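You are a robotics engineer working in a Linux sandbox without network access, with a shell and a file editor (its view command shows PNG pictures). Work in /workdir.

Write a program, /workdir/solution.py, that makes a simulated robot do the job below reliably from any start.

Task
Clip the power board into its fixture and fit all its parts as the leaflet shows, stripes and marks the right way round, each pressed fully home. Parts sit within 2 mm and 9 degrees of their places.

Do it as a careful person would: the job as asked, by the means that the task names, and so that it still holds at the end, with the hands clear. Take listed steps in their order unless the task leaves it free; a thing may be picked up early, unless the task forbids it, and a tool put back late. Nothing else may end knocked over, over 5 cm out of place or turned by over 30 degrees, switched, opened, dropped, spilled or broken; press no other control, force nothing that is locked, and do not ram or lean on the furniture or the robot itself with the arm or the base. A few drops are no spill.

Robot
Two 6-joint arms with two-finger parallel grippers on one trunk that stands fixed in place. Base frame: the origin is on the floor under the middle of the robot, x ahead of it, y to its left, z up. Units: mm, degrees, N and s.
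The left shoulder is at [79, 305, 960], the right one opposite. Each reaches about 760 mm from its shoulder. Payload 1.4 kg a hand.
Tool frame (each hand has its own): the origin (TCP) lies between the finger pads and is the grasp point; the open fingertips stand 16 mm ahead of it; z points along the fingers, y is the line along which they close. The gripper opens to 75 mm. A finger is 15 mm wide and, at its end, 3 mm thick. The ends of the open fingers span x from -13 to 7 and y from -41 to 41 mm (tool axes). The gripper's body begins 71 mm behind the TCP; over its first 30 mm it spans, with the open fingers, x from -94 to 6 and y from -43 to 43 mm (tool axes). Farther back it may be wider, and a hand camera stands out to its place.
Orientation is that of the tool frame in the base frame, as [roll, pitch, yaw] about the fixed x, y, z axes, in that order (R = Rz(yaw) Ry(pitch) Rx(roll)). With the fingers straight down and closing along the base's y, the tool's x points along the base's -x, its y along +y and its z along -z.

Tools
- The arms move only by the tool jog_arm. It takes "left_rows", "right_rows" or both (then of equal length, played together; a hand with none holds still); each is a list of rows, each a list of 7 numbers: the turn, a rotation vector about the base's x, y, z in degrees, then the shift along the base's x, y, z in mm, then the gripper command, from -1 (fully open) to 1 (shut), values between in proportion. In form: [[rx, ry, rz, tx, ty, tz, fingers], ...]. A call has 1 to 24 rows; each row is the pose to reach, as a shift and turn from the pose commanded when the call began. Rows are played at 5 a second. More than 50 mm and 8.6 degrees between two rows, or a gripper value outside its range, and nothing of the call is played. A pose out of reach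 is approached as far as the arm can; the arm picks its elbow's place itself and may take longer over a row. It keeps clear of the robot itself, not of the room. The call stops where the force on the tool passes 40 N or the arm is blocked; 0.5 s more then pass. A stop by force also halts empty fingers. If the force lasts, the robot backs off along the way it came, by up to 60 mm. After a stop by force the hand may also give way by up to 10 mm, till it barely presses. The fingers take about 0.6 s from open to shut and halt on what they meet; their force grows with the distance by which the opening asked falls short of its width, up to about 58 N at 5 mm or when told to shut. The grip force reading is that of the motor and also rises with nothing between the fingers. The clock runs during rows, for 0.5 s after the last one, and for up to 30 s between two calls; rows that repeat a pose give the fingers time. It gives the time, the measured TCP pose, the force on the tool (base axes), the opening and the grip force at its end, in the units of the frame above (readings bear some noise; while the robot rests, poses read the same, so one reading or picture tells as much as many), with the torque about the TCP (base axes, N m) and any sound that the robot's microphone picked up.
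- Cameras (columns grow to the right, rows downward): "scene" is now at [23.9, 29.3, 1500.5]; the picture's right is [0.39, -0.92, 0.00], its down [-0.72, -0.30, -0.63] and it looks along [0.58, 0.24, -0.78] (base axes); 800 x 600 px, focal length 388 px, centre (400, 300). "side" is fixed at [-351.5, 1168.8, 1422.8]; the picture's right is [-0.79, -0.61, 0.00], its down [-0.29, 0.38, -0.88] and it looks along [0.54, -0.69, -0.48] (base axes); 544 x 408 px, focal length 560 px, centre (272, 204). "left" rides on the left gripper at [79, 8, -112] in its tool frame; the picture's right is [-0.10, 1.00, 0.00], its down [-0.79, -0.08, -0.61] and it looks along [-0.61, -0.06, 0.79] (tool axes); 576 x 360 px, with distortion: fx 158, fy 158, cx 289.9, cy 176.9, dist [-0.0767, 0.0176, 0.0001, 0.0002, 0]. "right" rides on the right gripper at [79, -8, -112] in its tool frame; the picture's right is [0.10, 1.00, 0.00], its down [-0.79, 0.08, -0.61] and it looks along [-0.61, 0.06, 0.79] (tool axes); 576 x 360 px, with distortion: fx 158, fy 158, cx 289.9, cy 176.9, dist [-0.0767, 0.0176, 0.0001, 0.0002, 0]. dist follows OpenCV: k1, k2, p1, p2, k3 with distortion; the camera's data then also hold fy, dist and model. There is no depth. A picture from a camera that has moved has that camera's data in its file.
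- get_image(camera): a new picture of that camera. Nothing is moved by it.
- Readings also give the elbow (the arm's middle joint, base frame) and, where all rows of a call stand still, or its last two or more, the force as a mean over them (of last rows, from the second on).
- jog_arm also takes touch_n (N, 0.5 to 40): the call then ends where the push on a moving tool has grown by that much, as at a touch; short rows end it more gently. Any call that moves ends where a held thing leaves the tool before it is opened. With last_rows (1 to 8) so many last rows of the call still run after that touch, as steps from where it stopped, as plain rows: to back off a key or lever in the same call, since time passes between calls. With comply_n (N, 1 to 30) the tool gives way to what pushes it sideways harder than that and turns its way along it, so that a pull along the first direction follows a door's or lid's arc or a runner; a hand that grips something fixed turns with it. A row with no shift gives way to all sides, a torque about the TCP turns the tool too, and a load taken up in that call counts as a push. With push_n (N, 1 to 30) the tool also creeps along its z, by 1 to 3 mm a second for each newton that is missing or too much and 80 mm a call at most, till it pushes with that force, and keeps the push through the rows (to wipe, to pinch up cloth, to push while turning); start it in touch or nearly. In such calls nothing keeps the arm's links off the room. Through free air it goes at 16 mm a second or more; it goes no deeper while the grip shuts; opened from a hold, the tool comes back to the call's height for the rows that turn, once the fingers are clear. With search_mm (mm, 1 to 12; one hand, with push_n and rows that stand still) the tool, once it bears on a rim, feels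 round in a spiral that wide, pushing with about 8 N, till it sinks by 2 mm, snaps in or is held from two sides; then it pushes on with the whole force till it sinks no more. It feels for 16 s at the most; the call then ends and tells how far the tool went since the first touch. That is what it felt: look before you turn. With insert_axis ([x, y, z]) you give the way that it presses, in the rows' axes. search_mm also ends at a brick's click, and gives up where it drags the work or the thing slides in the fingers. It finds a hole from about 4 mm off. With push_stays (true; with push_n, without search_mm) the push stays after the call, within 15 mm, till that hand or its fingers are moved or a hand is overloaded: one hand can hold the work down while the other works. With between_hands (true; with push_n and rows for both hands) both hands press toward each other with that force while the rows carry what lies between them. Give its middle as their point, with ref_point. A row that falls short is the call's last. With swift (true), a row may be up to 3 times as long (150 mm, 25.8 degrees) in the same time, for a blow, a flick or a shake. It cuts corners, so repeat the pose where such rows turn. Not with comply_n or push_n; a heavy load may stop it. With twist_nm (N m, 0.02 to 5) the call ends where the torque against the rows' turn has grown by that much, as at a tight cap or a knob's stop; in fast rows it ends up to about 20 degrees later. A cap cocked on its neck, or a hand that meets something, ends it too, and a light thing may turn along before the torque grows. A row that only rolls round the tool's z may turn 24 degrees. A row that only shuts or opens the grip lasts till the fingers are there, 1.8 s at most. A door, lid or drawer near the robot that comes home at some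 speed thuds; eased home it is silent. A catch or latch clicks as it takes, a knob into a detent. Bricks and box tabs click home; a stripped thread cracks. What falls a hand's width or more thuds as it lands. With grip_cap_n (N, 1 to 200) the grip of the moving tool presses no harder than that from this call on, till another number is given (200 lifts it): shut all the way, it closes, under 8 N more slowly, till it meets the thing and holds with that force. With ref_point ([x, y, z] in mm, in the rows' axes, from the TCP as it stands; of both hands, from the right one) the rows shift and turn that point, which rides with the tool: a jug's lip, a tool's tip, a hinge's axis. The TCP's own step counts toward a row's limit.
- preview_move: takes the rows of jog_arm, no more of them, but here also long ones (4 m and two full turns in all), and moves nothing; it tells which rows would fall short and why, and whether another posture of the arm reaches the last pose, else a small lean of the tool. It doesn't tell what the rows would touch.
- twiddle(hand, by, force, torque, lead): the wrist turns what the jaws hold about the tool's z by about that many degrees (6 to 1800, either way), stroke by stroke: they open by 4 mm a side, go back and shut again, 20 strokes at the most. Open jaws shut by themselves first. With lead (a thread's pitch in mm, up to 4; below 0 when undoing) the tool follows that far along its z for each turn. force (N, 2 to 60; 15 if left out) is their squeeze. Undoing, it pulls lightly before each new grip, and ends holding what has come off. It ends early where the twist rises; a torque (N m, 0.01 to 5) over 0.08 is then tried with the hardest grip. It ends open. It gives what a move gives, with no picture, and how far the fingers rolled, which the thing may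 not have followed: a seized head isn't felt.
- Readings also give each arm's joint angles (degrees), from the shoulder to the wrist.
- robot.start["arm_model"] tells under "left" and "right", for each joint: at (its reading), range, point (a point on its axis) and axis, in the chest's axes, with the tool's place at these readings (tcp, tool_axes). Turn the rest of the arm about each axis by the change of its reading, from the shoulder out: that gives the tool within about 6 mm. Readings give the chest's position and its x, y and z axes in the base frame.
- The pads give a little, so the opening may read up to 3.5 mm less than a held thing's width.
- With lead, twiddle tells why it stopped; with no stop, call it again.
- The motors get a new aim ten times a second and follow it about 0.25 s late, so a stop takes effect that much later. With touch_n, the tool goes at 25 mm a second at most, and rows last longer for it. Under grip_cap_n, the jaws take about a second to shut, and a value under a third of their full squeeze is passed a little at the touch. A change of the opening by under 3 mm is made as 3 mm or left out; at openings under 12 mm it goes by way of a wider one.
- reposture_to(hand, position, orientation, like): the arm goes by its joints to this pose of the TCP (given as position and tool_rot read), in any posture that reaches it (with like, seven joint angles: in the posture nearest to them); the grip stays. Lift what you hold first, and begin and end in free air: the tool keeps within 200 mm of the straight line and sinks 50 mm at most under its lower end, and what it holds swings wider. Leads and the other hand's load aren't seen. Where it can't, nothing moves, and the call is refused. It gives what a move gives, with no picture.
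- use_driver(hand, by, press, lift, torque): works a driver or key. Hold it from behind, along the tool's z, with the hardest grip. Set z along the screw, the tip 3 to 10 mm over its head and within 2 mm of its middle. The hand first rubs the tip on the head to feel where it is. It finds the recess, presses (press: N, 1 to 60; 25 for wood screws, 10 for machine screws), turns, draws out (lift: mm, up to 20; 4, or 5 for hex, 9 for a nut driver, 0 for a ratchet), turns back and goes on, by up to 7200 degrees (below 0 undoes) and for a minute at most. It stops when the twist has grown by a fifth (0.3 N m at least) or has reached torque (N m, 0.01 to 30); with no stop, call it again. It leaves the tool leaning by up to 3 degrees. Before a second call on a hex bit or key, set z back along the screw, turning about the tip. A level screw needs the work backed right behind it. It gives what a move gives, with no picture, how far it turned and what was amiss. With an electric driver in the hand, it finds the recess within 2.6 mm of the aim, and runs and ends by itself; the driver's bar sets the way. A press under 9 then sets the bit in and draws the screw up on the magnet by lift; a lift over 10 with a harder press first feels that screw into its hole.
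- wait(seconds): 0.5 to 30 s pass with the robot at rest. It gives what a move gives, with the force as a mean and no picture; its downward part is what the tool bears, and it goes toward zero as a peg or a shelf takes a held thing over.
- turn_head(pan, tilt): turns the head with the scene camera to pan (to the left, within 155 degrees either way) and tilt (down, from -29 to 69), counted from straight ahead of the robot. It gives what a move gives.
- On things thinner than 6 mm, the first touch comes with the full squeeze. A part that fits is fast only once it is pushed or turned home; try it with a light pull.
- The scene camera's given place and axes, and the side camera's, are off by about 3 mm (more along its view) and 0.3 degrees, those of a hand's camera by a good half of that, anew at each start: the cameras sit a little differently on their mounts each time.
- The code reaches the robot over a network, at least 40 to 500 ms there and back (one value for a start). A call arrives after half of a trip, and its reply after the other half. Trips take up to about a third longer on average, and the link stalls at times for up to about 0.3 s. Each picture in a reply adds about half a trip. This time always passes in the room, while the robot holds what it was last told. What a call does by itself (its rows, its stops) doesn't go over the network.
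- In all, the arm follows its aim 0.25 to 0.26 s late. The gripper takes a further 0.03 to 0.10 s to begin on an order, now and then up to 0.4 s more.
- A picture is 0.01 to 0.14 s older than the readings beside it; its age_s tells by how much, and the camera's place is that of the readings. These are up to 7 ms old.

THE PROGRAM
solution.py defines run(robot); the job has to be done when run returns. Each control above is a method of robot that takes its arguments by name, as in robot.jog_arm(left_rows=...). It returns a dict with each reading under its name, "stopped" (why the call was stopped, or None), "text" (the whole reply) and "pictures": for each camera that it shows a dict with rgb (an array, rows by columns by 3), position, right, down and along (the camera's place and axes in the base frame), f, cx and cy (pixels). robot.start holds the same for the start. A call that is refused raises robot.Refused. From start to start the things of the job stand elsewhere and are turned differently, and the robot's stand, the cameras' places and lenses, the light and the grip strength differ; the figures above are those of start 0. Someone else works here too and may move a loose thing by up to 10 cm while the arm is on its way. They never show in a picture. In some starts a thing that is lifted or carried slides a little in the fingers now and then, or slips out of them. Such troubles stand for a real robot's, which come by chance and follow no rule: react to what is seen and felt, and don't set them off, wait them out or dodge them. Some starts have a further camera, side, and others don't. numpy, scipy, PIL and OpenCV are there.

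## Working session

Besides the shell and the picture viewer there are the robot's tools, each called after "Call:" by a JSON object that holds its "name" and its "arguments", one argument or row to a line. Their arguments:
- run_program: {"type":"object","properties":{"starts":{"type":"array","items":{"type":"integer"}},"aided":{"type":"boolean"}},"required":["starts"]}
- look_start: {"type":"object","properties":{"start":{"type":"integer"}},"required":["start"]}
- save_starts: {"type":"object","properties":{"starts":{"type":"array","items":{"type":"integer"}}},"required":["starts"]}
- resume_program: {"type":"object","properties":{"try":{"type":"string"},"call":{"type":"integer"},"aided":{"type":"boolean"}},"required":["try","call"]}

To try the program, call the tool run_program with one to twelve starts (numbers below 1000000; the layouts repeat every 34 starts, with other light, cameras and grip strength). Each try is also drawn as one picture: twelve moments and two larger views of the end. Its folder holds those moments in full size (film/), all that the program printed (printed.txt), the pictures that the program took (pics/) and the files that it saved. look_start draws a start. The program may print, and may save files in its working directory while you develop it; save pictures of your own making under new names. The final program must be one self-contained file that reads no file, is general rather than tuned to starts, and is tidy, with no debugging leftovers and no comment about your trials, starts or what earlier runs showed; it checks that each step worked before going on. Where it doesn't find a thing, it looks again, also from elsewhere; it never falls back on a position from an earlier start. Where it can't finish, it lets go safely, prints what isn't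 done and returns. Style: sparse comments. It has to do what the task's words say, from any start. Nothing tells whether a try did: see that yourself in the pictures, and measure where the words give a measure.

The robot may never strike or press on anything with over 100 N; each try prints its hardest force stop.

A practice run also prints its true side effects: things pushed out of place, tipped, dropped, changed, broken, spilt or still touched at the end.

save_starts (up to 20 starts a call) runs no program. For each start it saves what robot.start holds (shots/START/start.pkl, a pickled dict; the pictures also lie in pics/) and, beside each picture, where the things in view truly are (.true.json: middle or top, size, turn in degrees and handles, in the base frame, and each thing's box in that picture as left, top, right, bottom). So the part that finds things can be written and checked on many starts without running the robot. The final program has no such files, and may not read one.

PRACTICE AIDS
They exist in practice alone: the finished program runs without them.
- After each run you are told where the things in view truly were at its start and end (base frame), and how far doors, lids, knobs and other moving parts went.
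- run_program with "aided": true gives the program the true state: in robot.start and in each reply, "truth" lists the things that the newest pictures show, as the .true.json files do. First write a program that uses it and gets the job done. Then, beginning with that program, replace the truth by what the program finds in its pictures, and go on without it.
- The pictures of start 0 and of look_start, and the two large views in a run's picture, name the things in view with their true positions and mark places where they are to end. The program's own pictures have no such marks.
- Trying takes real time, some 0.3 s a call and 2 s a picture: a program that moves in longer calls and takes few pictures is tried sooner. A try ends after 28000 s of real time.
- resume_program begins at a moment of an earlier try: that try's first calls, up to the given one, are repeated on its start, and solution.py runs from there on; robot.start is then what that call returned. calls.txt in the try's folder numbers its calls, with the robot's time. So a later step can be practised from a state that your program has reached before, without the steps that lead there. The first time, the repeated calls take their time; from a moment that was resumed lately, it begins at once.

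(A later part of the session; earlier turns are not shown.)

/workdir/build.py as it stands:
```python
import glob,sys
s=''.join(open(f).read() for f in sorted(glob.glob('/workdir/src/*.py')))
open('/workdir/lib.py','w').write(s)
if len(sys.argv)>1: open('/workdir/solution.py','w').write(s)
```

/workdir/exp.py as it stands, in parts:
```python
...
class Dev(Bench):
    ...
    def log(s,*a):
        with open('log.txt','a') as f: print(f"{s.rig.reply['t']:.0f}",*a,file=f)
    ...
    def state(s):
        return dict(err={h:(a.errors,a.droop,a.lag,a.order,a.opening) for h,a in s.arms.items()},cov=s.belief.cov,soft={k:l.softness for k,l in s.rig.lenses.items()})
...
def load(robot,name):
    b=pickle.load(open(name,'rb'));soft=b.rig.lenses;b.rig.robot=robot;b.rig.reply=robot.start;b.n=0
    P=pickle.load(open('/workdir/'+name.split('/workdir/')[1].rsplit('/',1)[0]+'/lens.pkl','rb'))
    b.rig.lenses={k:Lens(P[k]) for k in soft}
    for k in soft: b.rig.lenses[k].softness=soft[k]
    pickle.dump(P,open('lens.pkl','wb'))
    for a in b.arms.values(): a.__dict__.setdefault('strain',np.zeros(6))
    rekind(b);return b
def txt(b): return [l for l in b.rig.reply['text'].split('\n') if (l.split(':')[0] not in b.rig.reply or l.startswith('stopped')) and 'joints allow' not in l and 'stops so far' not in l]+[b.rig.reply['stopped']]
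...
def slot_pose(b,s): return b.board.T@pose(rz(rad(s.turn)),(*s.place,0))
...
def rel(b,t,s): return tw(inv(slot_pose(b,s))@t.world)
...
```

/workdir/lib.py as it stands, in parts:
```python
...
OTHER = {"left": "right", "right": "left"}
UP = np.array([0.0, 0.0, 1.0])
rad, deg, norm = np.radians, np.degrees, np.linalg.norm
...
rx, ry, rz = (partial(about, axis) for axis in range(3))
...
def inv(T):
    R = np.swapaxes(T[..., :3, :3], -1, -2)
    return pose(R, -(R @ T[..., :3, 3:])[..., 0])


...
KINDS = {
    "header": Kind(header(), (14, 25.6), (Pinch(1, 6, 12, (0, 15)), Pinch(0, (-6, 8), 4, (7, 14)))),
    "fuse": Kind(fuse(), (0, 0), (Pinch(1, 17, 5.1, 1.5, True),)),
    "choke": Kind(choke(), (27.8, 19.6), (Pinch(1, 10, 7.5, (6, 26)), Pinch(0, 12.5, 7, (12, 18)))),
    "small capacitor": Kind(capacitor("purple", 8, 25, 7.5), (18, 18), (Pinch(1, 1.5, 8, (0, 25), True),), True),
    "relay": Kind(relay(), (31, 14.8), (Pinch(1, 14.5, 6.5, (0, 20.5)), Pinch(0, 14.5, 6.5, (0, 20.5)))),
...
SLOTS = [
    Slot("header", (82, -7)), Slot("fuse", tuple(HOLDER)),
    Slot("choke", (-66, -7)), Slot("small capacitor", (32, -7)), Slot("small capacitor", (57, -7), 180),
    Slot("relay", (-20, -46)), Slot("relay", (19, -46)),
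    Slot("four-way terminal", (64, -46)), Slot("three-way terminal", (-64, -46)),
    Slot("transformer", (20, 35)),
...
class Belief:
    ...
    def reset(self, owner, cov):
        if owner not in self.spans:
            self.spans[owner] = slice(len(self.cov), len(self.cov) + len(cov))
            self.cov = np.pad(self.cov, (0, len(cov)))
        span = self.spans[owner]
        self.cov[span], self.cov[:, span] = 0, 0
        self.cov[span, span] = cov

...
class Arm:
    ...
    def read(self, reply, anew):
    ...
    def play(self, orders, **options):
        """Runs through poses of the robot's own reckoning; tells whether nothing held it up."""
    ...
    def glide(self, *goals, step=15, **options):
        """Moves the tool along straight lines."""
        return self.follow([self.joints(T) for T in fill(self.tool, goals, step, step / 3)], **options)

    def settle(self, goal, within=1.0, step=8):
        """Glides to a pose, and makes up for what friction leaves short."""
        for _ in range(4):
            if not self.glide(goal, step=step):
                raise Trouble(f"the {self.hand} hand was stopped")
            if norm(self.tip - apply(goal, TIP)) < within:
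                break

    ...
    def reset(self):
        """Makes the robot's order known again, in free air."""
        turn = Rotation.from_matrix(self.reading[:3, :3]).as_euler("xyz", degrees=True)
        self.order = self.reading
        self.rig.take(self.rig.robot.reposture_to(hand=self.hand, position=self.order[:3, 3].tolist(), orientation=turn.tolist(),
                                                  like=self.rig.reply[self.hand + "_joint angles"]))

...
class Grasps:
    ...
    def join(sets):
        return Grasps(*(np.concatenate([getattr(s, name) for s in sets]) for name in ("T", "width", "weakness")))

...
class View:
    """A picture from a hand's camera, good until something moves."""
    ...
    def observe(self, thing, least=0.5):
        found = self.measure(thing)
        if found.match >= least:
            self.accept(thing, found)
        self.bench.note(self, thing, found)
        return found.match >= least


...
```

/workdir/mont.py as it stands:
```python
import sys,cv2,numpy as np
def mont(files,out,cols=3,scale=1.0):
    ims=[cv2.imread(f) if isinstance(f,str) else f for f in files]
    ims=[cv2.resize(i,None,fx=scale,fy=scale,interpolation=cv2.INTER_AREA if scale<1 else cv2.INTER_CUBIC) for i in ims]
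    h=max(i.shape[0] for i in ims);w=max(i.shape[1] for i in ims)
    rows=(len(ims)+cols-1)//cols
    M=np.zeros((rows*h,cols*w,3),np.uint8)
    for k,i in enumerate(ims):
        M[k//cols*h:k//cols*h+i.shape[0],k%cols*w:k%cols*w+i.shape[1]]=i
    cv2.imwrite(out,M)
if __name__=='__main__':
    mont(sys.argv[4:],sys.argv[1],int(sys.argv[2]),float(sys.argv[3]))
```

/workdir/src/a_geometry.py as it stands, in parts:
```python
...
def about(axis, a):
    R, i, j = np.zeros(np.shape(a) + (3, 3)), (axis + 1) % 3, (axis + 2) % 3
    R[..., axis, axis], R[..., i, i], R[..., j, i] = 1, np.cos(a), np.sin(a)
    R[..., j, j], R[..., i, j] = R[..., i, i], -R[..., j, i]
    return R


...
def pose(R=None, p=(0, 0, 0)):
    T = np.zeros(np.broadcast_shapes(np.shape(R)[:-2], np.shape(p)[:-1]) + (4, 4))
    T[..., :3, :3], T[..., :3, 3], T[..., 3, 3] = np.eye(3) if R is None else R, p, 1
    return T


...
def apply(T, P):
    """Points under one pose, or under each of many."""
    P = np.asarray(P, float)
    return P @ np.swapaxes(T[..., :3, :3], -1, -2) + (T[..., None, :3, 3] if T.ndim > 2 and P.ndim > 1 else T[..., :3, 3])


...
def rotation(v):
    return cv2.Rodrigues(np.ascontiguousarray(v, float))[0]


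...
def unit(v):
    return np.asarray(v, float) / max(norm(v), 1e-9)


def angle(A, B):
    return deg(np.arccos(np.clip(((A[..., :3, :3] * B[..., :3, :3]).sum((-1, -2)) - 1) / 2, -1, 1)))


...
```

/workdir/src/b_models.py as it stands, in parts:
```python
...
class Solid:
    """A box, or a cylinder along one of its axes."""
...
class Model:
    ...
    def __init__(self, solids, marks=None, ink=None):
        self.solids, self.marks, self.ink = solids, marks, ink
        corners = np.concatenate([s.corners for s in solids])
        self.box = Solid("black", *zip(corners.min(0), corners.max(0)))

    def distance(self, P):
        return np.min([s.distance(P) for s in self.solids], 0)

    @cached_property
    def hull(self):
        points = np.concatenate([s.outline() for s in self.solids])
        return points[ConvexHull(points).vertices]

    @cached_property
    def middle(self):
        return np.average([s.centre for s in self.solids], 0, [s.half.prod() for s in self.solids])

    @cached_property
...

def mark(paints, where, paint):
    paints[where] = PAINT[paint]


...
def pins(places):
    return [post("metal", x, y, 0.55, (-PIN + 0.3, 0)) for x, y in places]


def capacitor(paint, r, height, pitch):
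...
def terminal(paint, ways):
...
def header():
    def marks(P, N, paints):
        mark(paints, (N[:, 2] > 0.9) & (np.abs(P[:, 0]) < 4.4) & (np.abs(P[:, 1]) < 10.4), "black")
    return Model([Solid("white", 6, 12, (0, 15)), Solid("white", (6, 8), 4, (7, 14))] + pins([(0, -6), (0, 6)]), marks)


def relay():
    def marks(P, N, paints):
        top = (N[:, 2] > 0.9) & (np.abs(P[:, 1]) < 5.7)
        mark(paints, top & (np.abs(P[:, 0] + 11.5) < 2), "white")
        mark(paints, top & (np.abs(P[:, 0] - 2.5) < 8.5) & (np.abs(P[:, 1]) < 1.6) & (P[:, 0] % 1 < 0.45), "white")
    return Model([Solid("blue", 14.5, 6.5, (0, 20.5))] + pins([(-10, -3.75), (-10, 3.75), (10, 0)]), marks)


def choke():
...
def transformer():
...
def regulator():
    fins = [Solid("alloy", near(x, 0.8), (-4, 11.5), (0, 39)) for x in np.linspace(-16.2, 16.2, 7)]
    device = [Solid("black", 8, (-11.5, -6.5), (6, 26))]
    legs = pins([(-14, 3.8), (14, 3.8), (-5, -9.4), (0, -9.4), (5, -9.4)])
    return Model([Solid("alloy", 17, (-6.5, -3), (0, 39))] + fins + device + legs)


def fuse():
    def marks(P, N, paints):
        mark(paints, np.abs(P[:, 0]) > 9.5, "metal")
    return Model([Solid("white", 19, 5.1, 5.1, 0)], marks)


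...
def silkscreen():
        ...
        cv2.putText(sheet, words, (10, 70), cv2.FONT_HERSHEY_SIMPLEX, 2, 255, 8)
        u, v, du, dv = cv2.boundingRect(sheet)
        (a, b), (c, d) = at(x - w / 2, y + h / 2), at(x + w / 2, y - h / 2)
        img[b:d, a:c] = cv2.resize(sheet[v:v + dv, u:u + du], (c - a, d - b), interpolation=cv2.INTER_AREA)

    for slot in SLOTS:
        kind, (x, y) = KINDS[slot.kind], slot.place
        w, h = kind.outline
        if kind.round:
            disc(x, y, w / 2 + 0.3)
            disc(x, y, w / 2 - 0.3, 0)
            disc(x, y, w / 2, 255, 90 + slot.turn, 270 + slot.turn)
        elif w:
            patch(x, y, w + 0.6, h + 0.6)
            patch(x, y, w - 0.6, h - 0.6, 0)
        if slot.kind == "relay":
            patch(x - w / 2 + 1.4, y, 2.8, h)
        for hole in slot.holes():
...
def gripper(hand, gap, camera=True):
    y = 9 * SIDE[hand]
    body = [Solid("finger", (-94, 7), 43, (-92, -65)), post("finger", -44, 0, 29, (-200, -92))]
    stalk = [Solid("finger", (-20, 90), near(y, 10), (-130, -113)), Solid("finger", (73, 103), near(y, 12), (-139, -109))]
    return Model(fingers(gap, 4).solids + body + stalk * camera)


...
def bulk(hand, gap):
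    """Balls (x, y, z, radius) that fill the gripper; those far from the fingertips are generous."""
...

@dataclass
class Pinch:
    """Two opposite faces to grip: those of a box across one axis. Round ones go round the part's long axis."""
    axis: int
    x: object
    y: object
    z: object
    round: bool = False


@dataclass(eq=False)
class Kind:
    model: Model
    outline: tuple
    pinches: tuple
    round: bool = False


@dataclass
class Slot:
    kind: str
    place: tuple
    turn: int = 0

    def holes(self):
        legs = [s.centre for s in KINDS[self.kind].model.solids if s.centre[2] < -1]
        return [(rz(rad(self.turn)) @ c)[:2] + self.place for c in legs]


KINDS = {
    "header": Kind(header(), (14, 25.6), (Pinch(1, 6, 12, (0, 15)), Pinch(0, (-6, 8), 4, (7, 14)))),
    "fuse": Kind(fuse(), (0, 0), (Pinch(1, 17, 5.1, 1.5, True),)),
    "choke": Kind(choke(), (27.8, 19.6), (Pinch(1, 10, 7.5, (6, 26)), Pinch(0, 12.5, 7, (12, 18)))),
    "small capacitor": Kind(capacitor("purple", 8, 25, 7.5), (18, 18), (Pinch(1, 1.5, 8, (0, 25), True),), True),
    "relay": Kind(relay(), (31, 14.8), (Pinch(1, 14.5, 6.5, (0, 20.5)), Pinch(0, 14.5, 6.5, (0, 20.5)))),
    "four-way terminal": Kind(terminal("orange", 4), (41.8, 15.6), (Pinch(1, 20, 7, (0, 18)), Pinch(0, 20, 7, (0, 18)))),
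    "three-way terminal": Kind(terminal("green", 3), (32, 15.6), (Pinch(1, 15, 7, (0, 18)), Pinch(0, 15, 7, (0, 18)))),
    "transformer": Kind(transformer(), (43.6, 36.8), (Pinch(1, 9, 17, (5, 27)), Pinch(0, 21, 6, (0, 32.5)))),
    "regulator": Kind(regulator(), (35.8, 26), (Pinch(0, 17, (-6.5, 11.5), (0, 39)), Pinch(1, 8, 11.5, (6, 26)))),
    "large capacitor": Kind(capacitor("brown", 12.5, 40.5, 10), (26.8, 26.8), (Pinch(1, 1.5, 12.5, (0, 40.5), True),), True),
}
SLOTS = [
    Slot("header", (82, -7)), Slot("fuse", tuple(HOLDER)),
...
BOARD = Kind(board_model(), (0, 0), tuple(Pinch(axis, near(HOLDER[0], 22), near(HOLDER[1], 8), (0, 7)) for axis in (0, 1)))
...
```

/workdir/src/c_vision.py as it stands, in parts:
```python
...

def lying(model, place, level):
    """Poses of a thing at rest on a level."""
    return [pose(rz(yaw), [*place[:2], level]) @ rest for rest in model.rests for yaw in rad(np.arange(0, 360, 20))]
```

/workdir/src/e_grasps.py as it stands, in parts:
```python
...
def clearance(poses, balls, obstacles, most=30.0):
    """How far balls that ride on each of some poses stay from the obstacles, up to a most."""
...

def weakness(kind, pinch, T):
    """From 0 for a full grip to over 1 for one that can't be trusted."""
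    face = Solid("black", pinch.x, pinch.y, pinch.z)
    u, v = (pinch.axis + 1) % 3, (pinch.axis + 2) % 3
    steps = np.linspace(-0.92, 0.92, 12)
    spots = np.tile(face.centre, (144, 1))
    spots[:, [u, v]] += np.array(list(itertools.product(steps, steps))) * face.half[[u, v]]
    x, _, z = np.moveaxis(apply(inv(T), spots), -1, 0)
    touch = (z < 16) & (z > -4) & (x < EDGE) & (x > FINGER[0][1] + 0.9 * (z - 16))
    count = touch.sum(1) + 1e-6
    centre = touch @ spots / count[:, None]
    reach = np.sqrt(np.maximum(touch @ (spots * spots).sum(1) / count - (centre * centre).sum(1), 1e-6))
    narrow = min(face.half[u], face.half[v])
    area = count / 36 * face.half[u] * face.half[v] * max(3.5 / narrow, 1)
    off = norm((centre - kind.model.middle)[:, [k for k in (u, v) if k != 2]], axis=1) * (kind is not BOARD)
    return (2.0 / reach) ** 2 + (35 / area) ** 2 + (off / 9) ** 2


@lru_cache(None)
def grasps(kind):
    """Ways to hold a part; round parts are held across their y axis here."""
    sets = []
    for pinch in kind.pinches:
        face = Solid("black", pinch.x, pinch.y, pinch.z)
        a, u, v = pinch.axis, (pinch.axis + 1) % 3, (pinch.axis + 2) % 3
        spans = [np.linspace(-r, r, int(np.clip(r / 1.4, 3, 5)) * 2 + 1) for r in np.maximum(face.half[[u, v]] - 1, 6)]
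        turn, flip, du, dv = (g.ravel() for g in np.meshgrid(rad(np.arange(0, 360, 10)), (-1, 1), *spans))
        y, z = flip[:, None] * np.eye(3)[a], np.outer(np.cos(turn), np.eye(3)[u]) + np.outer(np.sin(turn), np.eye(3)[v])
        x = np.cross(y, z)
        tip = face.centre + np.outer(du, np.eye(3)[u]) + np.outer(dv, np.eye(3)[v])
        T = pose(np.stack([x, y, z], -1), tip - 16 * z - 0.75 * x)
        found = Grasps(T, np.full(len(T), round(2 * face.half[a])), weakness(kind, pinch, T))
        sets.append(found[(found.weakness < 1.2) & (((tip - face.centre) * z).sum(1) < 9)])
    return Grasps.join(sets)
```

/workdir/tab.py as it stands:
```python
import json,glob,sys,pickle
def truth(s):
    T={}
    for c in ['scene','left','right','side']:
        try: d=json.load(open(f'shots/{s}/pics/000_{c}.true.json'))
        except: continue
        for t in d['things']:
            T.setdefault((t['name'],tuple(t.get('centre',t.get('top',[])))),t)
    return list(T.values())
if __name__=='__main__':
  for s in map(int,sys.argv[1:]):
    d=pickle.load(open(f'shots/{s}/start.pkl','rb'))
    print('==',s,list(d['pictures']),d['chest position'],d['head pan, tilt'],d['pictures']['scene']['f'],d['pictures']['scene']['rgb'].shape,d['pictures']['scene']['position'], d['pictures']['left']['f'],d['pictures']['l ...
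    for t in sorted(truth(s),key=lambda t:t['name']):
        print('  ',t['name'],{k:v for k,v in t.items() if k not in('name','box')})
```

Call:
{"name": "resume_program", "arguments": {
  "try": "021_start17",
  "call": 148,
  "aided": false
}}

```text
start 17: the program ran to its end; ended at 499 s after 248 calls; force stops 0; side effects: pb relay2 is still touched; picture: runs/024_start17/film.png
truly, at the start (base frame, mm): power board middle [608.0, 369.0, 764.0], turned -36.0 degrees; signal header middle [605.0, -150.0, 746.0], turned 17.0 degrees; small capacitor middle [217.0, -422.0, 748.0], turned 177.0 degrees; small capacitor middle [251.0, -343.0, 748.0], turned -71.0 degrees; board relay middle [574.0, -304.0, 753.0], turned 47.0 degrees; board relay middle [525.0, -223.0, 753.0], turned -139.0 degrees; ring choke middle [318.0, 232.0, 756.0], turned -114.0 degrees; transformer middle [280.0, -301.0, 760.0], turned -69.0 degrees; three-way terminal middle [331.0, 23.0, 747.0], turned 63.0 degrees; four-way terminal middle [442.0, -216.0, 747.0], turned 20.0 degrees; large capacitor middle [274.0, -38.0, 752.0], turned -55.0 degrees; large capacitor middle [296.0, 126.0, 752.0], turned -107.0 degrees; finned regulator middle [599.0, -404.0, 751.0], turned -30.0 degrees; cartridge fuse middle [270.0, -229.0, 745.0], turned 95.0 degrees; front right swing clip middle [402.0, -147.0, 759.0], turned to 0.0 degrees (shut 0.0, open 90.0); front left swing clip middle [435.0, 68.0, 759.0], turned to 0.0 degrees (shut 0.0, open 90.0)
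truly, at the end (base frame, mm): power board middle [450.0, -44.0, 760.0], turned -99.0 degrees; signal header middle [605.0, -150.0, 746.0], turned 17.0 degrees; small capacitor middle [217.0, -422.0, 748.0], turned 177.0 degrees; small capacitor middle [251.0, -343.0, 748.0], turned -71.0 degrees; board relay middle [574.0, -304.0, 753.0], turned 47.0 degrees; board relay middle [400.0, -57.0, 771.0], turned -98.0 degrees; ring choke middle [318.0, 232.0, 756.0], turned -114.0 degrees; transformer middle [280.0, -301.0, 760.0], turned -69.0 degrees; three-way terminal middle [331.0, 23.0, 747.0], turned 63.0 degrees; four-way terminal middle [442.0, -216.0, 747.0], turned 20.0 degrees; large capacitor middle [274.0, -38.0, 752.0], turned -55.0 degrees; large capacitor middle [296.0, 126.0, 752.0], turned -107.0 degrees; finned regulator middle [599.0, -404.0, 751.0], turned -30.0 degrees; cartridge fuse middle [270.0, -229.0, 745.0], turned 95.0 degrees; front right swing clip middle [406.0, -144.0, 759.0], turned to 80.5 degrees (shut 0.0, open 90.0); front left swing clip middle [438.0, 64.0, 759.0], turned to 90.0 degrees (shut 0.0, open 90.0)
truly, parts that move: front right swing clip turns from 0 (shut) to 90 (open) degrees: 0 at the start, 0 to 80.5 on the way, 80.5 at the end; front left swing clip turns from 0 (shut) to 90 (open) degrees: 0 at the start, 0 to 90 on the way, 90 at the end
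```

```bash
cd /workdir && grep -v ' see ' runs/$(ls runs | tail -1)/log.txt
```

```text
272 r 1 push 3 n 1 [-1.   -0.07] 0.3,-0.5,0.1 [0.5 0.2 3. ]
299 r 1 push 5 n 21 [ 0.95 -0.31] 1.8,-2.5,5.0 2.2,-2.3,5.0 1.9,-2.4,5.2 2.0,-2.6,5.2 2.4,-2.4,5.1 1.8,-2.2,5.1 2.3,-2.2,5.4 2.0,-2.0,5.3 2.3,-1.5,5.3 [-3.1 -0.9  8.4]
312 r 1 push 3 n 8 [0.62 0.79] 1.2,-0.3,5.3 1.6,-0.5,4.9 1.3,-0.5,5.1 1.3,-0.6,5.2 1.5,-0.3,5.3 1.3,-0.5,5.0 1.5,-0.4,3.5 1.2,-0.5,-0.3 [-1.  -0.9  1.9]
339 r 1 push 5 n 21 [ 0.95 -0.32] 2.1,-1.3,5.0 2.2,-1.5,4.8 1.9,-1.1,5.0 1.9,-1.4,5.5 2.0,-2.1,5.3 1.9,-1.6,5.1 1.9,-1.4,5.2 1.7,-1.6,5.0 2.0,-1.0,4.6 [-2.2 -0.4  8.5]
348 r 2 push 3 n 1 [-0.76  1.85] 0.4,-0.5,-0.3 [-0.5  0.1  4.3]
356 r 2 push 5 n 1 [-1.77  0.93] 0.2,0.4,0.2 [ 1.4 -1.2  6.3]
383 r 2 push 3 n 21 [ 0.93 -1.77] 1.5,-1.8,5.0 1.7,-1.8,5.0 1.3,-2.0,5.0 1.3,-2.2,5.3 1.2,-2.2,5.2 1.1,-1.8,4.9 1.1,-1.5,5.1 1.2,-1.6,4.8 1.8,-2.0,4.7 [-3.4 -0.5  5.7]
391 r 2 push 5 n 1 [-1.68  1.08] 0.4,0.2,-0.3 [0.2 0.4 5.9]
418 r 3 push 3 n 21 [-2.86 -0.91] -0.1,-1.5,4.6 -0.3,-1.6,4.7 -0.3,-1.9,4.7 -0.2,-1.3,4.8 -0.8,-1.7,4.7 -1.3,-0.9,4.8 -1.2,-1.0,5.1 -1.4,-1.1,4.7 -0.8,-0.3,4.5 [-2.5 -1.5  6.4]
444 r 3 push 5 n 21 [2.96 0.52] 4.1,-0.8,4.7 4.4,-0.6,4.9 4.4,-0.7,4.9 4.5,-0.5,5.2 4.6,-0.5,4.7 4.0,-0.6,4.5 4.5,-0.7,5.2 4.2,-0.8,4.8 4.7,-0.5,4.8 [-1.5  0.5  5.9]
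470 r 3 push 3 n 21 [ 0.06 -3.  ] 1.7,-4.6,4.5 1.8,-4.8,4.3 0.5,-3.3,4.7 -0.3,-3.3,4.9 0.3,-3.5,4.6 -0.1,-3.4,4.6 -0.2,-3.3,5.0 -0.2,-3.3,4.6 1.2,-2.3,4.5 [-3.5 -2.3  6.6]
496 r 3 push 5 n 21 [-2.92 -0.71] -1.6,-1.4,4.9 -1.4,-1.8,4.5 -1.4,-1.8,4.6 -1.4,-1.7,4.7 -1.5,-1.9,4.5 -1.6,-1.7,4.7 -1.5,-1.9,4.8 -1.5,-1.8,4.7 -1.3,-1.2,4.6 [-3.8 -1.9  8.8]
```

```bash
cd /workdir && cat > solution.py <<'EOF'
import sys; sys.path.insert(0,'/workdir')
from exp import *
def run(robot):
    b=load(robot,'/workdir/runs/021_start17/state.pkl');a=b.arms['right'];o=b.arms['left'];B=b.board;t=b.parts[0];s=SLOTS[6]
    def at(x,y,z,w=0): return slot_pose(b,s)@pose(rz(rad(w)),(x,y,z))@inv(t.T)
    def look():
        for w in (o,a):
            v=View(b,w);v.observe(B);v.observe(t,.3)
    rng=np.random.default_rng(1)
    for n,r in enumerate((0,0,0,1,1,1,2,2,2)):
        th=rng.uniform(0,6.28);e=r*np.array([math.cos(th),math.sin(th)])
        a.glide(at(0,0,12),step=5)
        if n%3==0: look()
        bias=np.zeros(2);tr=[]
        for k in range(16):
            aim=e+0.5*max(k-1,0)**.5*np.array([math.cos(2.4*k),math.sin(2.4*k)]);p=rel(b,t,s);c=aim-bias
            a.glide(at(p[0],p[1],8.5),*[at(*c,z) for z in (9,7.5,6,4.5,3,2)]);p=rel(b,t,s)[:3];tr.append((*(p[:2]-c),*p))
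            bias+=(p[:2]-c-bias)/(k+1.5)
            if p[2]<3.5: break
        b.log('r',r,'n',len(tr),e,' '.join('(%.1f,%.1f)%.1f,%.1f,%.1f'%p for p in tr[:7]+tr[7:][-1:]),a.force)
    for n,r in enumerate((1.5,1.5,2.5,2.5,3.5)):
        th=rng.uniform(0,6.28);e=r*np.array([math.cos(th),math.sin(th)])
        a.glide(at(0,0,12),step=5);look();a.settle(at(*e,6.5));p=rel(b,t,s)[:3];t0=b.rig.reply['t']
        a.play([a.order]*2,push_n=9,search_mm=4,insert_axis=[0,0,-1]);b.log('search',p,rel(b,t,s)[:3],a.force,round(b.rig.reply['t']-t0),txt(b))
        a.reset();b.log('  reset',rel(b,t,s)[:3],a.force)
        a.glide(at(0,0,14),step=4)
        for z in (25,40):
            if rel(b,t,s)[2]<7: a.glide(at(0,0,z),step=4);b.log('pull',z)
EOF
```

```text
(no output)
```

Call:
{"name": "resume_program", "arguments": {
  "try": "021_start17",
  "call": 148,
  "aided": false
}}

```text
start 17: the program ran to its end; ended at 460 s after 87 calls; force stops 0; side effects: pb relay2 is still touched; picture: runs/025_start17/film.png
truly, at the start (base frame, mm): power board middle [608.0, 369.0, 764.0], turned -36.0 degrees; signal header middle [605.0, -150.0, 746.0], turned 17.0 degrees; small capacitor middle [217.0, -422.0, 748.0], turned 177.0 degrees; small capacitor middle [251.0, -343.0, 748.0], turned -71.0 degrees; board relay middle [574.0, -304.0, 753.0], turned 47.0 degrees; board relay middle [525.0, -223.0, 753.0], turned -139.0 degrees; ring choke middle [318.0, 232.0, 756.0], turned -114.0 degrees; transformer middle [280.0, -301.0, 760.0], turned -69.0 degrees; three-way terminal middle [331.0, 23.0, 747.0], turned 63.0 degrees; four-way terminal middle [442.0, -216.0, 747.0], turned 20.0 degrees; large capacitor middle [274.0, -38.0, 752.0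], turned -55.0 degrees; large capacitor middle [296.0, 126.0, 752.0], turned -107.0 degrees; finned regulator middle [599.0, -404.0, 751.0], turned -30.0 degrees; cartridge fuse middle [270.0, -229.0, 745.0], turned 95.0 degrees; front right swing clip middle [402.0, -147.0, 759.0], turned to 0.0 degrees (shut 0.0, open 90.0); front left swing clip middle [435.0, 68.0, 759.0], turned to 0.0 degrees (shut 0.0, open 90.0)
truly, at the end (base frame, mm): power board middle [450.0, -44.0, 760.0], turned -99.0 degrees; signal header middle [605.0, -150.0, 746.0], turned 17.0 degrees; small capacitor middle [217.0, -422.0, 748.0], turned 177.0 degrees; small capacitor middle [251.0, -343.0, 748.0], turned -71.0 degrees; board relay middle [574.0, -304.0, 753.0], turned 47.0 degrees; board relay middle [400.0, -57.0, 771.0], turned -98.0 degrees; ring choke middle [318.0, 232.0, 756.0], turned -114.0 degrees; transformer middle [280.0, -301.0, 760.0], turned -69.0 degrees; three-way terminal middle [331.0, 23.0, 747.0], turned 63.0 degrees; four-way terminal middle [442.0, -216.0, 747.0], turned 20.0 degrees; large capacitor middle [274.0, -38.0, 752.0], turned -55.0 degrees; large capacitor middle [296.0, 126.0, 752.0], turned -107.0 degrees; finned regulator middle [599.0, -404.0, 751.0], turned -30.0 degrees; cartridge fuse middle [270.0, -229.0, 745.0], turned 95.0 degrees; front right swing clip middle [406.0, -144.0, 759.0], turned to 80.5 degrees (shut 0.0, open 90.0); front left swing clip middle [438.0, 64.0, 759.0], turned to 90.0 degrees (shut 0.0, open 90.0)
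truly, parts that move: front right swing clip turns from 0 (shut) to 90 (open) degrees: 0 at the start, 0 to 80.5 on the way, 80.5 at the end; front left swing clip turns from 0 (shut) to 90 (open) degrees: 0 at the start, 0 to 90 on the way, 90 at the end
```

```bash
cd /workdir && grep -v ' see ' runs/$(ls runs | tail -1)/log.txt | cut -c1-420
```

```text
270 r 0 n 1 [-0. -0.] (0.5,-0.7)0.5,-0.7,0.1 [-0.3  0.7  0.8]
273 r 0 n 1 [ 0. -0.] (0.4,-0.3)0.4,-0.3,-0.1 [ 0.1 -0.4  0.1]
276 r 0 n 1 [0. 0.] (0.7,-0.3)0.7,-0.3,-0.5 [0.5 0.5 0.4]
283 r 1 n 2 [ 0.95 -0.32] (-1.4,-0.4)-0.4,-0.7,5.0 (-0.7,-0.2)1.2,-0.3,3.2 [ 0.1 -0.2  1.5]
286 r 1 n 1 [-0.38  0.93] (0.6,-1.0)0.2,-0.0,0.2 [-0.7  0.6  0.1]
292 r 1 n 2 [-0.89  0.46] (2.6,-2.8)1.7,-2.3,4.7 (2.2,-2.8)-0.4,-0.5,-0.4 [ 0.6 -1.1  2.5]
313 r 2 n 9 [ 0.93 -1.77] (1.5,-1.9)2.4,-3.7,4.4 (0.9,-1.3)0.9,-1.8,4.3 (0.0,0.1)0.0,-0.9,4.1 (1.0,-1.3)1.7,-1.6,3.8 (0.2,-1.0)-0.5,-1.9,4.6 (0.3,-1.6)1.4,-2.9,3.7 (1.5,-2.6)1.6,-2.1,4.4 (-1.1,-0.0)0.7,-0.3,-0.0 [-0.1  0.  -0.1]
318 r 2 n 2 [-1.68  1.08] (1.1,-1.3)-0.6,-0.3,3.5 (2.2,-2.2)-0.2,-0.2,-0.8 [ 0.  -0.8  0.1]
328 r 2 n 4 [-1.9  -0.61] (-0.1,-0.1)-2.0,-0.7,4.7 (-0.1,-0.3)-1.9,-0.8,4.3 (0.2,-0.3)-1.6,-1.2,4.3 (1.6,-1.0)0.1,-0.8,-0.1 [-0.3  0.4  0.9]
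352 search [ 2.14 -0.32  6.13] [-3.29  7.19  4.74] [1.6 0.5 7.8] 18 [None]
353   reset [-3.83  7.85  5.36] [-0.7 -0.4  3.9]
378 search [ 0.77 -1.72  5.68] [-7.76  3.64  4.52] [-0.3 -0.8 10.7] 18 [None]
379   reset [-8.2   4.22  5.18] [-0.7 -0.8  2.2]
404 search [-2.79 -0.61  6.94] [-9.69  4.21  4.13] [-1.5  0.2  8.8] 18 [None]
405   reset [-10.11   5.02   4.75] [-0.4 -2.   3.2]
431 search [-0.54  1.82  6.24] [-6.55  8.34  3.86] [-0.4 -0.4 10.4] 18 [None]
432   reset [-7.25  8.87  4.91] [-0.4 -0.3  0.5]
457 search [ 1.17 -4.32  6.3 ] [-2.67 -2.75  4.57] [1.1 0.3 8.2] 18 [None]
458   reset [-2.97 -2.06  5.33] [ 0.2 -1.   1.7]
```

```bash
cd /workdir
python - <<'EOF'
from vz import *
from tab import truth
import collections
for n,k in KINDS.items():
    print(n,k.model.middle,[(np.round(-r[2,:3],2).tolist(),round(float(apply(r,k.model.middle)[2]),1)) for r in k.model.rests])
C=collections.defaultdict(collections.Counter)
for s in range(34):
    for t in truth(s):
        if 'tilt' in t: C[t['name']][(int(t['tilt']),int(t['foot_top_z'][0]),int(t['foot_top_z'][1]-t['foot_top_z'][0]))]+=1
for n in C: print(n,C[n].most_common(14))
EOF
```

```text
header [0.18 0.   7.55] [([-0.0, -0.0, -1.0], 12.3), ([-1.0, -0.0, -0.0], 6.2), ([-0.0, -0.0, 1.0], 7.4), ([0.96, -0.0, -0.27], 7.7), ([-0.0, -1.0, -0.0], 12.0), ([-0.0, 1.0, -0.0], 12.0), ([-0.0, -0.65, -0.76], 13.6), ([-0.0, 0.65, -0.76], 13.6)]
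fuse [0. 0. 0.] [([-0.0, -0.0, -1.0], 5.1), ([0.0, -0.38, 0.92], 5.1), ([-0.0, 0.92, -0.38], 5.1), ([0.0, -0.99, 0.13], 5.1), ([0.0, 0.61, 0.79], 5.1), ([-0.0, -0.79, -0.61], 5.1), ([-1.0, -0.0, -0.0], 19.0), ([1.0, -0.0, -0.0], 19.0)]
choke [ 0.    0.   13.44] [([-0.0, -0.0, -1.0], 18.1), ([-0.0, 1.0, 0.05], 8.5), ([0.0, -1.0, 0.05], 8.5), ([-1.0, -0.0, 0.04], 12.6), ([1.0, -0.0, 0.04], 12.6), ([0.61, -0.0, 0.79], 13.6), ([-0.61, -0.0, 0.79], 13.6)]
small capacitor [ 0.    0.   12.47] [([-0.0, -0.0, -1.0], 17.2), ([-0.38, -0.92, -0.0], 7.9), ([0.38, -0.92, -0.0], 7.9), ([0.92, -0.38, 0.0], 7.9), ([-0.92, -0.38, -0.0], 7.9), ([0.61, 0.79, -0.0], 7.9), ([-0.92, 0.38, -0.0], 7.9), ([-0.13, 0.99, -0.0], 7.9), ([-0.0, -0.0, 1.0], 12.5)]
relay [-0.01  0.   10.22] [([-0.0, -0.0, -1.0], 14.9), ([-0.0, -1.0, -0.0], 6.5), ([-0.0, 1.0, -0.0], 6.5), ([-0.0, -0.0, 1.0], 10.3), ([-1.0, -0.0, -0.0], 14.5), ([1.0, -0.0, -0.0], 14.5), ([-0.77, -0.0, -0.64], 17.7), ([0.77, -0.0, -0.64], 17.7)]
four-way terminal [0.   0.   9.08] [([-0.0, -0.0, -1.0], 13.8), ([-0.0, 1.0, -0.0], 7.0), ([-0.0, -1.0, -0.0], 7.0), ([-0.0, -0.0, 1.0], 9.5), ([-1.0, -0.0, -0.0], 20.0), ([1.0, -0.0, -0.0], 20.0)]
three-way terminal [0.   0.   9.08] [([-0.0, -0.0, -1.0], 13.8), ([-0.0, 1.0, -0.0], 7.0), ([-0.0, -1.0, -0.0], 7.0), ([-0.0, -0.0, 1.0], 9.5), ([-1.0, -0.0, -0.0], 15.0), ([1.0, -0.0, -0.0], 15.0), ([-0.73, -0.0, -0.69], 17.1), ([0.73, -0.0, -0.69], 17.1)]
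transformer [ 0.    0.   15.21] [([-0.0, -0.0, -1.0], 19.9), ([0.0, 1.0, 0.02], 17.2), ([0.0, -1.0, 0.02], 17.2), ([-0.0, -0.0, 1.0], 17.3), ([-1.0, -0.0, -0.0], 21.0), ([1.0, -0.0, -0.0], 21.0), ([0.7, 0.69, 0.17], 21.9), ([-0.7, 0.69, 0.17], 21.9), ([0.7, -0.69, 0.17], 21.9), ([-0.7, -0.69, 0.17], 21.9)]
regulator [-0.   -0.86 19.02] [([-0.0, -0.0, -1.0], 23.7), ([-0.0, -1.0, -0.0], 10.6), ([-0.0, 1.0, -0.0], 12.4), ([-1.0, -0.0, -0.0], 17.0), ([1.0, -0.0, -0.0], 17.0), ([-0.0, -0.0, 1.0], 20.0)]
large capacitor [ 0.    0.   20.24] [([-0.0, -0.0, -1.0], 24.9), ([-0.38, -0.92, -0.0], 12.4), ([0.61, 0.79, -0.0], 12.4), ([-0.38, 0.92, -0.0], 12.4), ([0.99, -0.13, 0.0], 12.4), ([-0.99, -0.13, -0.0], 12.4), ([0.61, -0.79, -0.0], 12.4), ([-0.0, -0.0, 1.0], 20.3)]
power board [((0, 756, 21), 9), ((12, 740, 48), 2), ((7, 744, 38), 1), ((11, 740, 47), 1), ((10, 740, 49), 1), ((10, 740, 52), 1), ((4, 750, 33), 1), ((7, 744, 45), 1), ((11, 740, 46), 1), ((6, 742, 40), 1), ((13, 740, 49), 1), ((7, 740, 49), 1), ((7, 740, 48), 1), ((11, 740, 52), 1)]
signal header [((70, 736, 20), 29), ((70, 737, 21), 2), ((91, 740, 15), 1), ((0, 744, 20), 1), ((90, 740, 14), 1)]
small capacitor [((90, 738, 19), 46), ((90, 740, 16), 7), ((90, 740, 19), 6), ((90, 738, 22), 4), ((90, 737, 22), 3), ((90, 741, 16), 1), ((0, 743, 31), 1)]
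board relay [((0, 740, 25), 55), ((0, 741, 26), 10), ((90, 741, 13), 2), ((7, 741, 29), 1)]
ring choke [((0, 740, 33), 28), ((10, 739, 37), 1), ((0, 741, 33), 1), ((6, 741, 36), 1), ((12, 741, 36), 1), ((11, 739, 38), 1), ((94, 740, 20), 1)]
transformer [((0, 740, 37), 27), ((0, 741, 38), 4), ((6, 739, 43), 1), ((1, 742, 39), 1), ((7, 739, 42), 1)]
three-way terminal [((90, 740, 14), 33), ((0, 744, 25), 1)]
four-way terminal [((90, 740, 14), 31), ((98, 741, 17), 1), ((98, 739, 17), 1), ((114, 738, 22), 1)]
large capacitor [((90, 740, 25), 50), ((90, 741, 25), 12), ((90, 739, 29), 4), ((90, 738, 29), 2)]
finned regulator [((90, 740, 23), 29), ((86, 741, 26), 2), ((90, 741, 26), 1), ((98, 738, 29), 1), ((96, 740, 28), 1)]
cartridge fuse [((0, 740, 10), 20), ((0, 741, 10), 3), ((0, 749, 10), 3), ((150, 740, 13), 2), ((0, 752, 10), 2), ((0, 756, 10), 1), ((25, 740, 26), 1), ((134, 740, 14), 1), ((18, 739, 12), 1)]
narrow kitting plate [((0, 740, 9), 9)]
wide kitting plate [((0, 740, 18), 2)]
```

```bash
cd /workdir && python - <<'EOF'
s=open('src/b_models.py').read()
a=s.index('    @cached_property\n    def rests');b=s.index('def mark(')
s=s[:a]+'''    def resting(self, down):
        """The pose, with its middle over the origin, that the thing tips into on a level when one side is put down."""
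        faces = ConvexHull(self.hull).equations
        face = faces[np.argmax(faces[:, :3] @ down / -(faces[:, :3] @ self.middle + faces[:, 3])), :3]
        down = face if 0.9 < face @ down < 0.98 else np.array(down, float)
        R = rx(math.pi) if down[2] > 0.999 else rotation(unit(np.cross(down, -UP)) * math.acos(-down[2]))
        return pose(R, [*-(R @ self.middle)[:2], -(self.hull @ R[2]).min()])


'''+s[b:]
a=s.index('@dataclass\nclass Pinch');b=s.index('@dataclass\nclass Slot')
s=s[:a]+'''@dataclass
class Pinch:
    """Two opposite faces to grip: those of a box across one axis."""
    axis: int
    x: object
    y: object
    z: object


@dataclass(eq=False)
class Kind:
    """A sort of part: its outline on the board, its grips, its flattest side, and the axis that it is round about."""
    model: Model
    outline: tuple = (0, 0)
    pinches: tuple = ()
    down: tuple = (0, 0, -1)
    axis: int = None
    marked: bool = True

    def spins(self, step):
        return [np.eye(4)] if self.axis is None else list(pose(about(self.axis, rad(np.arange(0, 360, step)))))

    @cached_property
    def alike(self):
        """Turns that change nothing."""
        return np.array([np.eye(4)] if self.marked else [pose(rz(a)) @ S for a in (0, math.pi) for S in self.spins(15)])

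    @cached_property
    def flips(self):
        """Turns that leave the bulk as it is, but not the marks or the pins."""
        centre = pose(None, self.model.middle)
        halves = [np.eye(4)] + [pose(about(k, math.pi)) for k in (range(3) if self.axis is None else (0,))]
        turns = [centre @ H @ S @ inv(centre) for H in halves for S in self.spins(30)]
        return [T for T in turns if angle(T, self.alike).min() > 1]

    @cached_property
    def rests(self):
        """The ways in which the part can lie on a level, the likeliest first."""
        downs = []
        for down in [S[:3, :3] @ self.down for S in self.spins(45)] + [*np.eye(3), *-np.eye(3)]:
            if all((self.alike[:, :3, :3] @ other @ down).max() < 0.9 for other in downs):
                downs.append(down)
        return [self.model.resting(down) for down in downs]


'''+s[b:]
a=s.index('KINDS = {');b=s.index('SLOTS = [')
s=s[:a]+'''KINDS = {
    "header": Kind(header(), (14, 25.6), (Pinch(1, 6, 12, (0, 15)), Pinch(0, (-6, 8), 4, (7, 14))), (1, 0, 0)),
    "fuse": Kind(fuse(), (0, 0), (Pinch(1, 17, 5.1, 1.5),), axis=0, marked=False),
    "choke": Kind(choke(), (27.8, 19.6), (Pinch(1, 10, 7.5, (6, 26)), Pinch(0, 12.5, 7, (12, 18))), marked=False),
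    "small capacitor": Kind(capacitor("purple", 8, 25, 7.5), (18, 18), (Pinch(1, 1.5, 8, (0, 25)),), (-1, 0, 0), 2),
    "relay": Kind(relay(), (31, 14.8), (Pinch(1, 14.5, 6.5, (0, 20.5)), Pinch(0, 14.5, 6.5, (0, 20.5)))),
    "four-way terminal": Kind(terminal("orange", 4), (41.8, 15.6), (Pinch(1, 20, 7, (0, 18)), Pinch(0, 20, 7, (0, 18))), (0, -1, 0)),
    "three-way terminal": Kind(terminal("green", 3), (32, 15.6), (Pinch(1, 15, 7, (0, 18)), Pinch(0, 15, 7, (0, 18))), (0, -1, 0)),
    "transformer": Kind(transformer(), (43.6, 36.8), (Pinch(1, 9, 17, (5, 27)), Pinch(0, 21, 6, (0, 32.5)))),
    "regulator": Kind(regulator(), (35.8, 26), (Pinch(0, 17, (-6.5, 11.5), (0, 39)), Pinch(1, 8, 11.5, (6, 26))), (0, -1, 0)),
    "large capacitor": Kind(capacitor("brown", 12.5, 40.5, 10), (26.8, 26.8), (Pinch(1, 1.5, 12.5, (0, 40.5)),), (-1, 0, 0), 2),
}
'''+s[b:]
s=s.replace("        if kind.round:\n            disc","        if kind.axis == 2:\n            disc")
open('src/b_models.py','w').write(s)
s=open('src/c_vision.py').read()
s=s.replace('''def lying(model, place, level):
    """Poses of a thing at rest on a level."""
    return [pose(rz(yaw), [*place[:2], level]) @ rest for rest in model.rests for yaw in rad(np.arange(0, 360, 20))]''','''def lying(rests, place, level, step=20):
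    """Poses of a thing at rest on a level."""
    return [pose(rz(yaw), [*place[:2], level]) @ rest for rest in rests for yaw in rad(np.arange(0, 360, step))]''')
open('src/c_vision.py','w').write(s)
s=open('src/e_grasps.py').read()
a=s.index('@dataclass\nclass Grasps');b=s.index('def weakness')
s=s[:a]+'''@dataclass
class Grasps:
    """Tool poses in a part's frame, the part's width there, and what each costs."""
    T: np.ndarray
    width: np.ndarray
    cost: np.ndarray

    def __getitem__(self, which):
        return Grasps(self.T[which], self.width[which], self.cost[which])

    def __len__(self):
        return len(self.T)

    def plus(self, cost):
        """These grasps with a further cost, the cheapest first, without the impossible ones."""
        total = self.cost + cost
        return Grasps(self.T, self.width, total)[np.argsort(total)[:np.isfinite(total).sum()]]

    def sample(self, n):
        return self[draw(self.cost, n)]

    @staticmethod
    def join(sets):
        return Grasps(*(np.concatenate([getattr(s, name) for s in sets]) for name in ("T", "width", "cost")))


CHANCE = np.random.default_rng(0)


def draw(costs, n):
    """Which n to look into: mostly cheap ones."""
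    return np.argsort(costs - 0.3 * CHANCE.gumbel(size=len(costs)))[:n]


def tight(gap, least):
    return np.where(gap > least, (2.2 / np.maximum(gap - least + 1.5, 1)) ** 2, np.inf)


def together(hand, givers, takers):
    """The cost of both grippers being on a part, for each pair of grasps."""
    rel = inv(givers.T)[:, None] @ takers.T
    gaps = np.where(rel[..., 2, 2] < 0.6, 8.0, -1.0)
    for a, b in itertools.product(np.unique(givers.width), np.unique(takers.width)):
        for own, other, count in ((a, b + 10, 16), (a + 6, b, 16), (a, b + 10, None), (a + 6, b, None)):
            which = (gaps > 1) & (givers.width == a)[:, None] & (takers.width == b)
            room = clearance(rel[which], bulk(OTHER[hand], other)[:count], [(gripper(hand, own), np.eye(4))], 8.0)
            gaps[which] = np.minimum(gaps[which], room)
    return tight(gaps, 1)


'''+s[b:]
a=s.index('@lru_cache(None)\ndef grasps')
s=s[:a]+'''@lru_cache(None)
def grasps(kind):
    """Ways to hold a part."""
    sets = []
    for pinch in kind.pinches:
        face = Solid("black", pinch.x, pinch.y, pinch.z)
        a, u, v = pinch.axis, (pinch.axis + 1) % 3, (pinch.axis + 2) % 3
        spans = [np.linspace(-r, r, int(np.clip(r / 1.4, 3, 5)) * 2 + 1) for r in np.maximum(face.half[[u, v]] - 1, 6)]
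        turn, flip, du, dv = (g.ravel() for g in np.meshgrid(rad(np.arange(0, 360, 10)), (-1, 1), *spans))
        y, z = flip[:, None] * np.eye(3)[a], np.outer(np.cos(turn), np.eye(3)[u]) + np.outer(np.sin(turn), np.eye(3)[v])
        x = np.cross(y, z)
        tip = face.centre + np.outer(du, np.eye(3)[u]) + np.outer(dv, np.eye(3)[v])
        T, width = pose(np.stack([x, y, z], -1), tip - 16 * z - 0.75 * x), round(2 * face.half[a])
        found = Grasps(T, np.full(len(T), width), weakness(kind, pinch, T))
        found = found[(found.cost < 1.2) & (((tip - face.centre) * z).sum(1) < 9)]
        found = found[clearance(found.T, bulk("left", width)[:-25], [(kind.model, np.eye(4))], 1.0) > -1.2]
        sets += [Grasps(S @ found.T, found.width, found.cost) for S in kind.spins(15)[:12]]
    return Grasps.join(sets)
'''
open('src/e_grasps.py','w').write(s)
EOF
python build.py; python - <<'EOF'
from vz import *
print(len(bulk('left',20)),bulk('left',20)[[15,16,-26,-25,-24]])
for n,k in list(KINDS.items())+[('board',BOARD)]:
    t=time.time();G=grasps(k)
    print(n,len(G),{int(w):(int((G.width==w).sum()),round(G.cost[G.width==w].min(),2)) for w in np.unique(G.width)},len(k.alike),len(k.flips),[np.round(-r[2,:3],1).tolist() for r in k.rests][:3],len(k.rests),round(time.time()-t,2))
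EOF
```

```text
126 [[-11.01  12.31   7.     2.05]
 [ -5.86 -12.31   7.     2.05]
 [ -5.4  -25.1  -54.    14.06]
 [ -5.4   25.1  -54.    14.06]
 [-81.   -30.   -78.    20.  ]]
header 5176 {14: (1464, np.float64(0.82)), 24: (3712, np.float64(0.17))} 1 3 [[1.0, -0.0, -0.0], [-0.0, 1.0, -0.0], [-0.0, -0.0, 1.0]] 6 0.14
fuse 21168 {10: (21168, np.float64(0.09))} 48 0 [[-0.0, -0.0, -1.0], [1.0, -0.0, -0.0]] 2 0.05
choke 7432 {15: (5016, np.float64(0.09)), 25: (2416, np.float64(0.33))} 2 2 [[-0.0, -0.0, -1.0], [1.0, -0.0, -0.0], [-0.0, 1.0, -0.0]] 4 0.26
small capacitor 40560 {16: (40560, np.float64(0.12))} 1 23 [[-1.0, -0.0, -0.0], [-0.7, -0.7, -0.0], [-0.0, -1.0, -0.0]] 10 0.07
relay 9124 {13: (4188, np.float64(0.07)), 29: (4936, np.float64(0.11))} 1 3 [[-0.0, -0.0, -1.0], [1.0, -0.0, -0.0], [-0.0, 1.0, -0.0]] 6 0.19
four-way terminal 7564 {14: (2444, np.float64(0.06)), 40: (5120, np.float64(0.12))} 1 3 [[-0.0, -1.0, -0.0], [1.0, -0.0, -0.0], [-0.0, 1.0, -0.0]] 6 0.24
three-way terminal 9120 {14: (4000, np.float64(0.07)), 30: (5120, np.float64(0.12))} 1 3 [[-0.0, -1.0, -0.0], [1.0, -0.0, -0.0], [-0.0, 1.0, -0.0]] 6 0.25
transformer 10624 {34: (6144, np.float64(0.09)), 42: (4480, np.float64(0.08))} 1 3 [[-0.0, -0.0, -1.0], [1.0, -0.0, -0.0], [-0.0, 1.0, -0.0]] 6 0.57
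regulator 11330 {23: (6236, np.float64(0.1)), 34: (5094, np.float64(0.07))} 1 3 [[-0.0, -1.0, -0.0], [1.0, -0.0, -0.0], [-0.0, 1.0, -0.0]] 6 0.58
large capacitor 37152 {25: (37152, np.float64(0.08))} 1 23 [[-1.0, -0.0, -0.0], [-0.7, -0.7, -0.0], [-0.0, -1.0, -0.0]] 10 0.07
board 1065 {16: (547, np.float64(0.1)), 44: (518, np.float64(0.29))} 1 3 [[-0.0, -0.0, -1.0], [1.0, -0.0, -0.0], [-0.0, 1.0, -0.0]] 6 0.27
```

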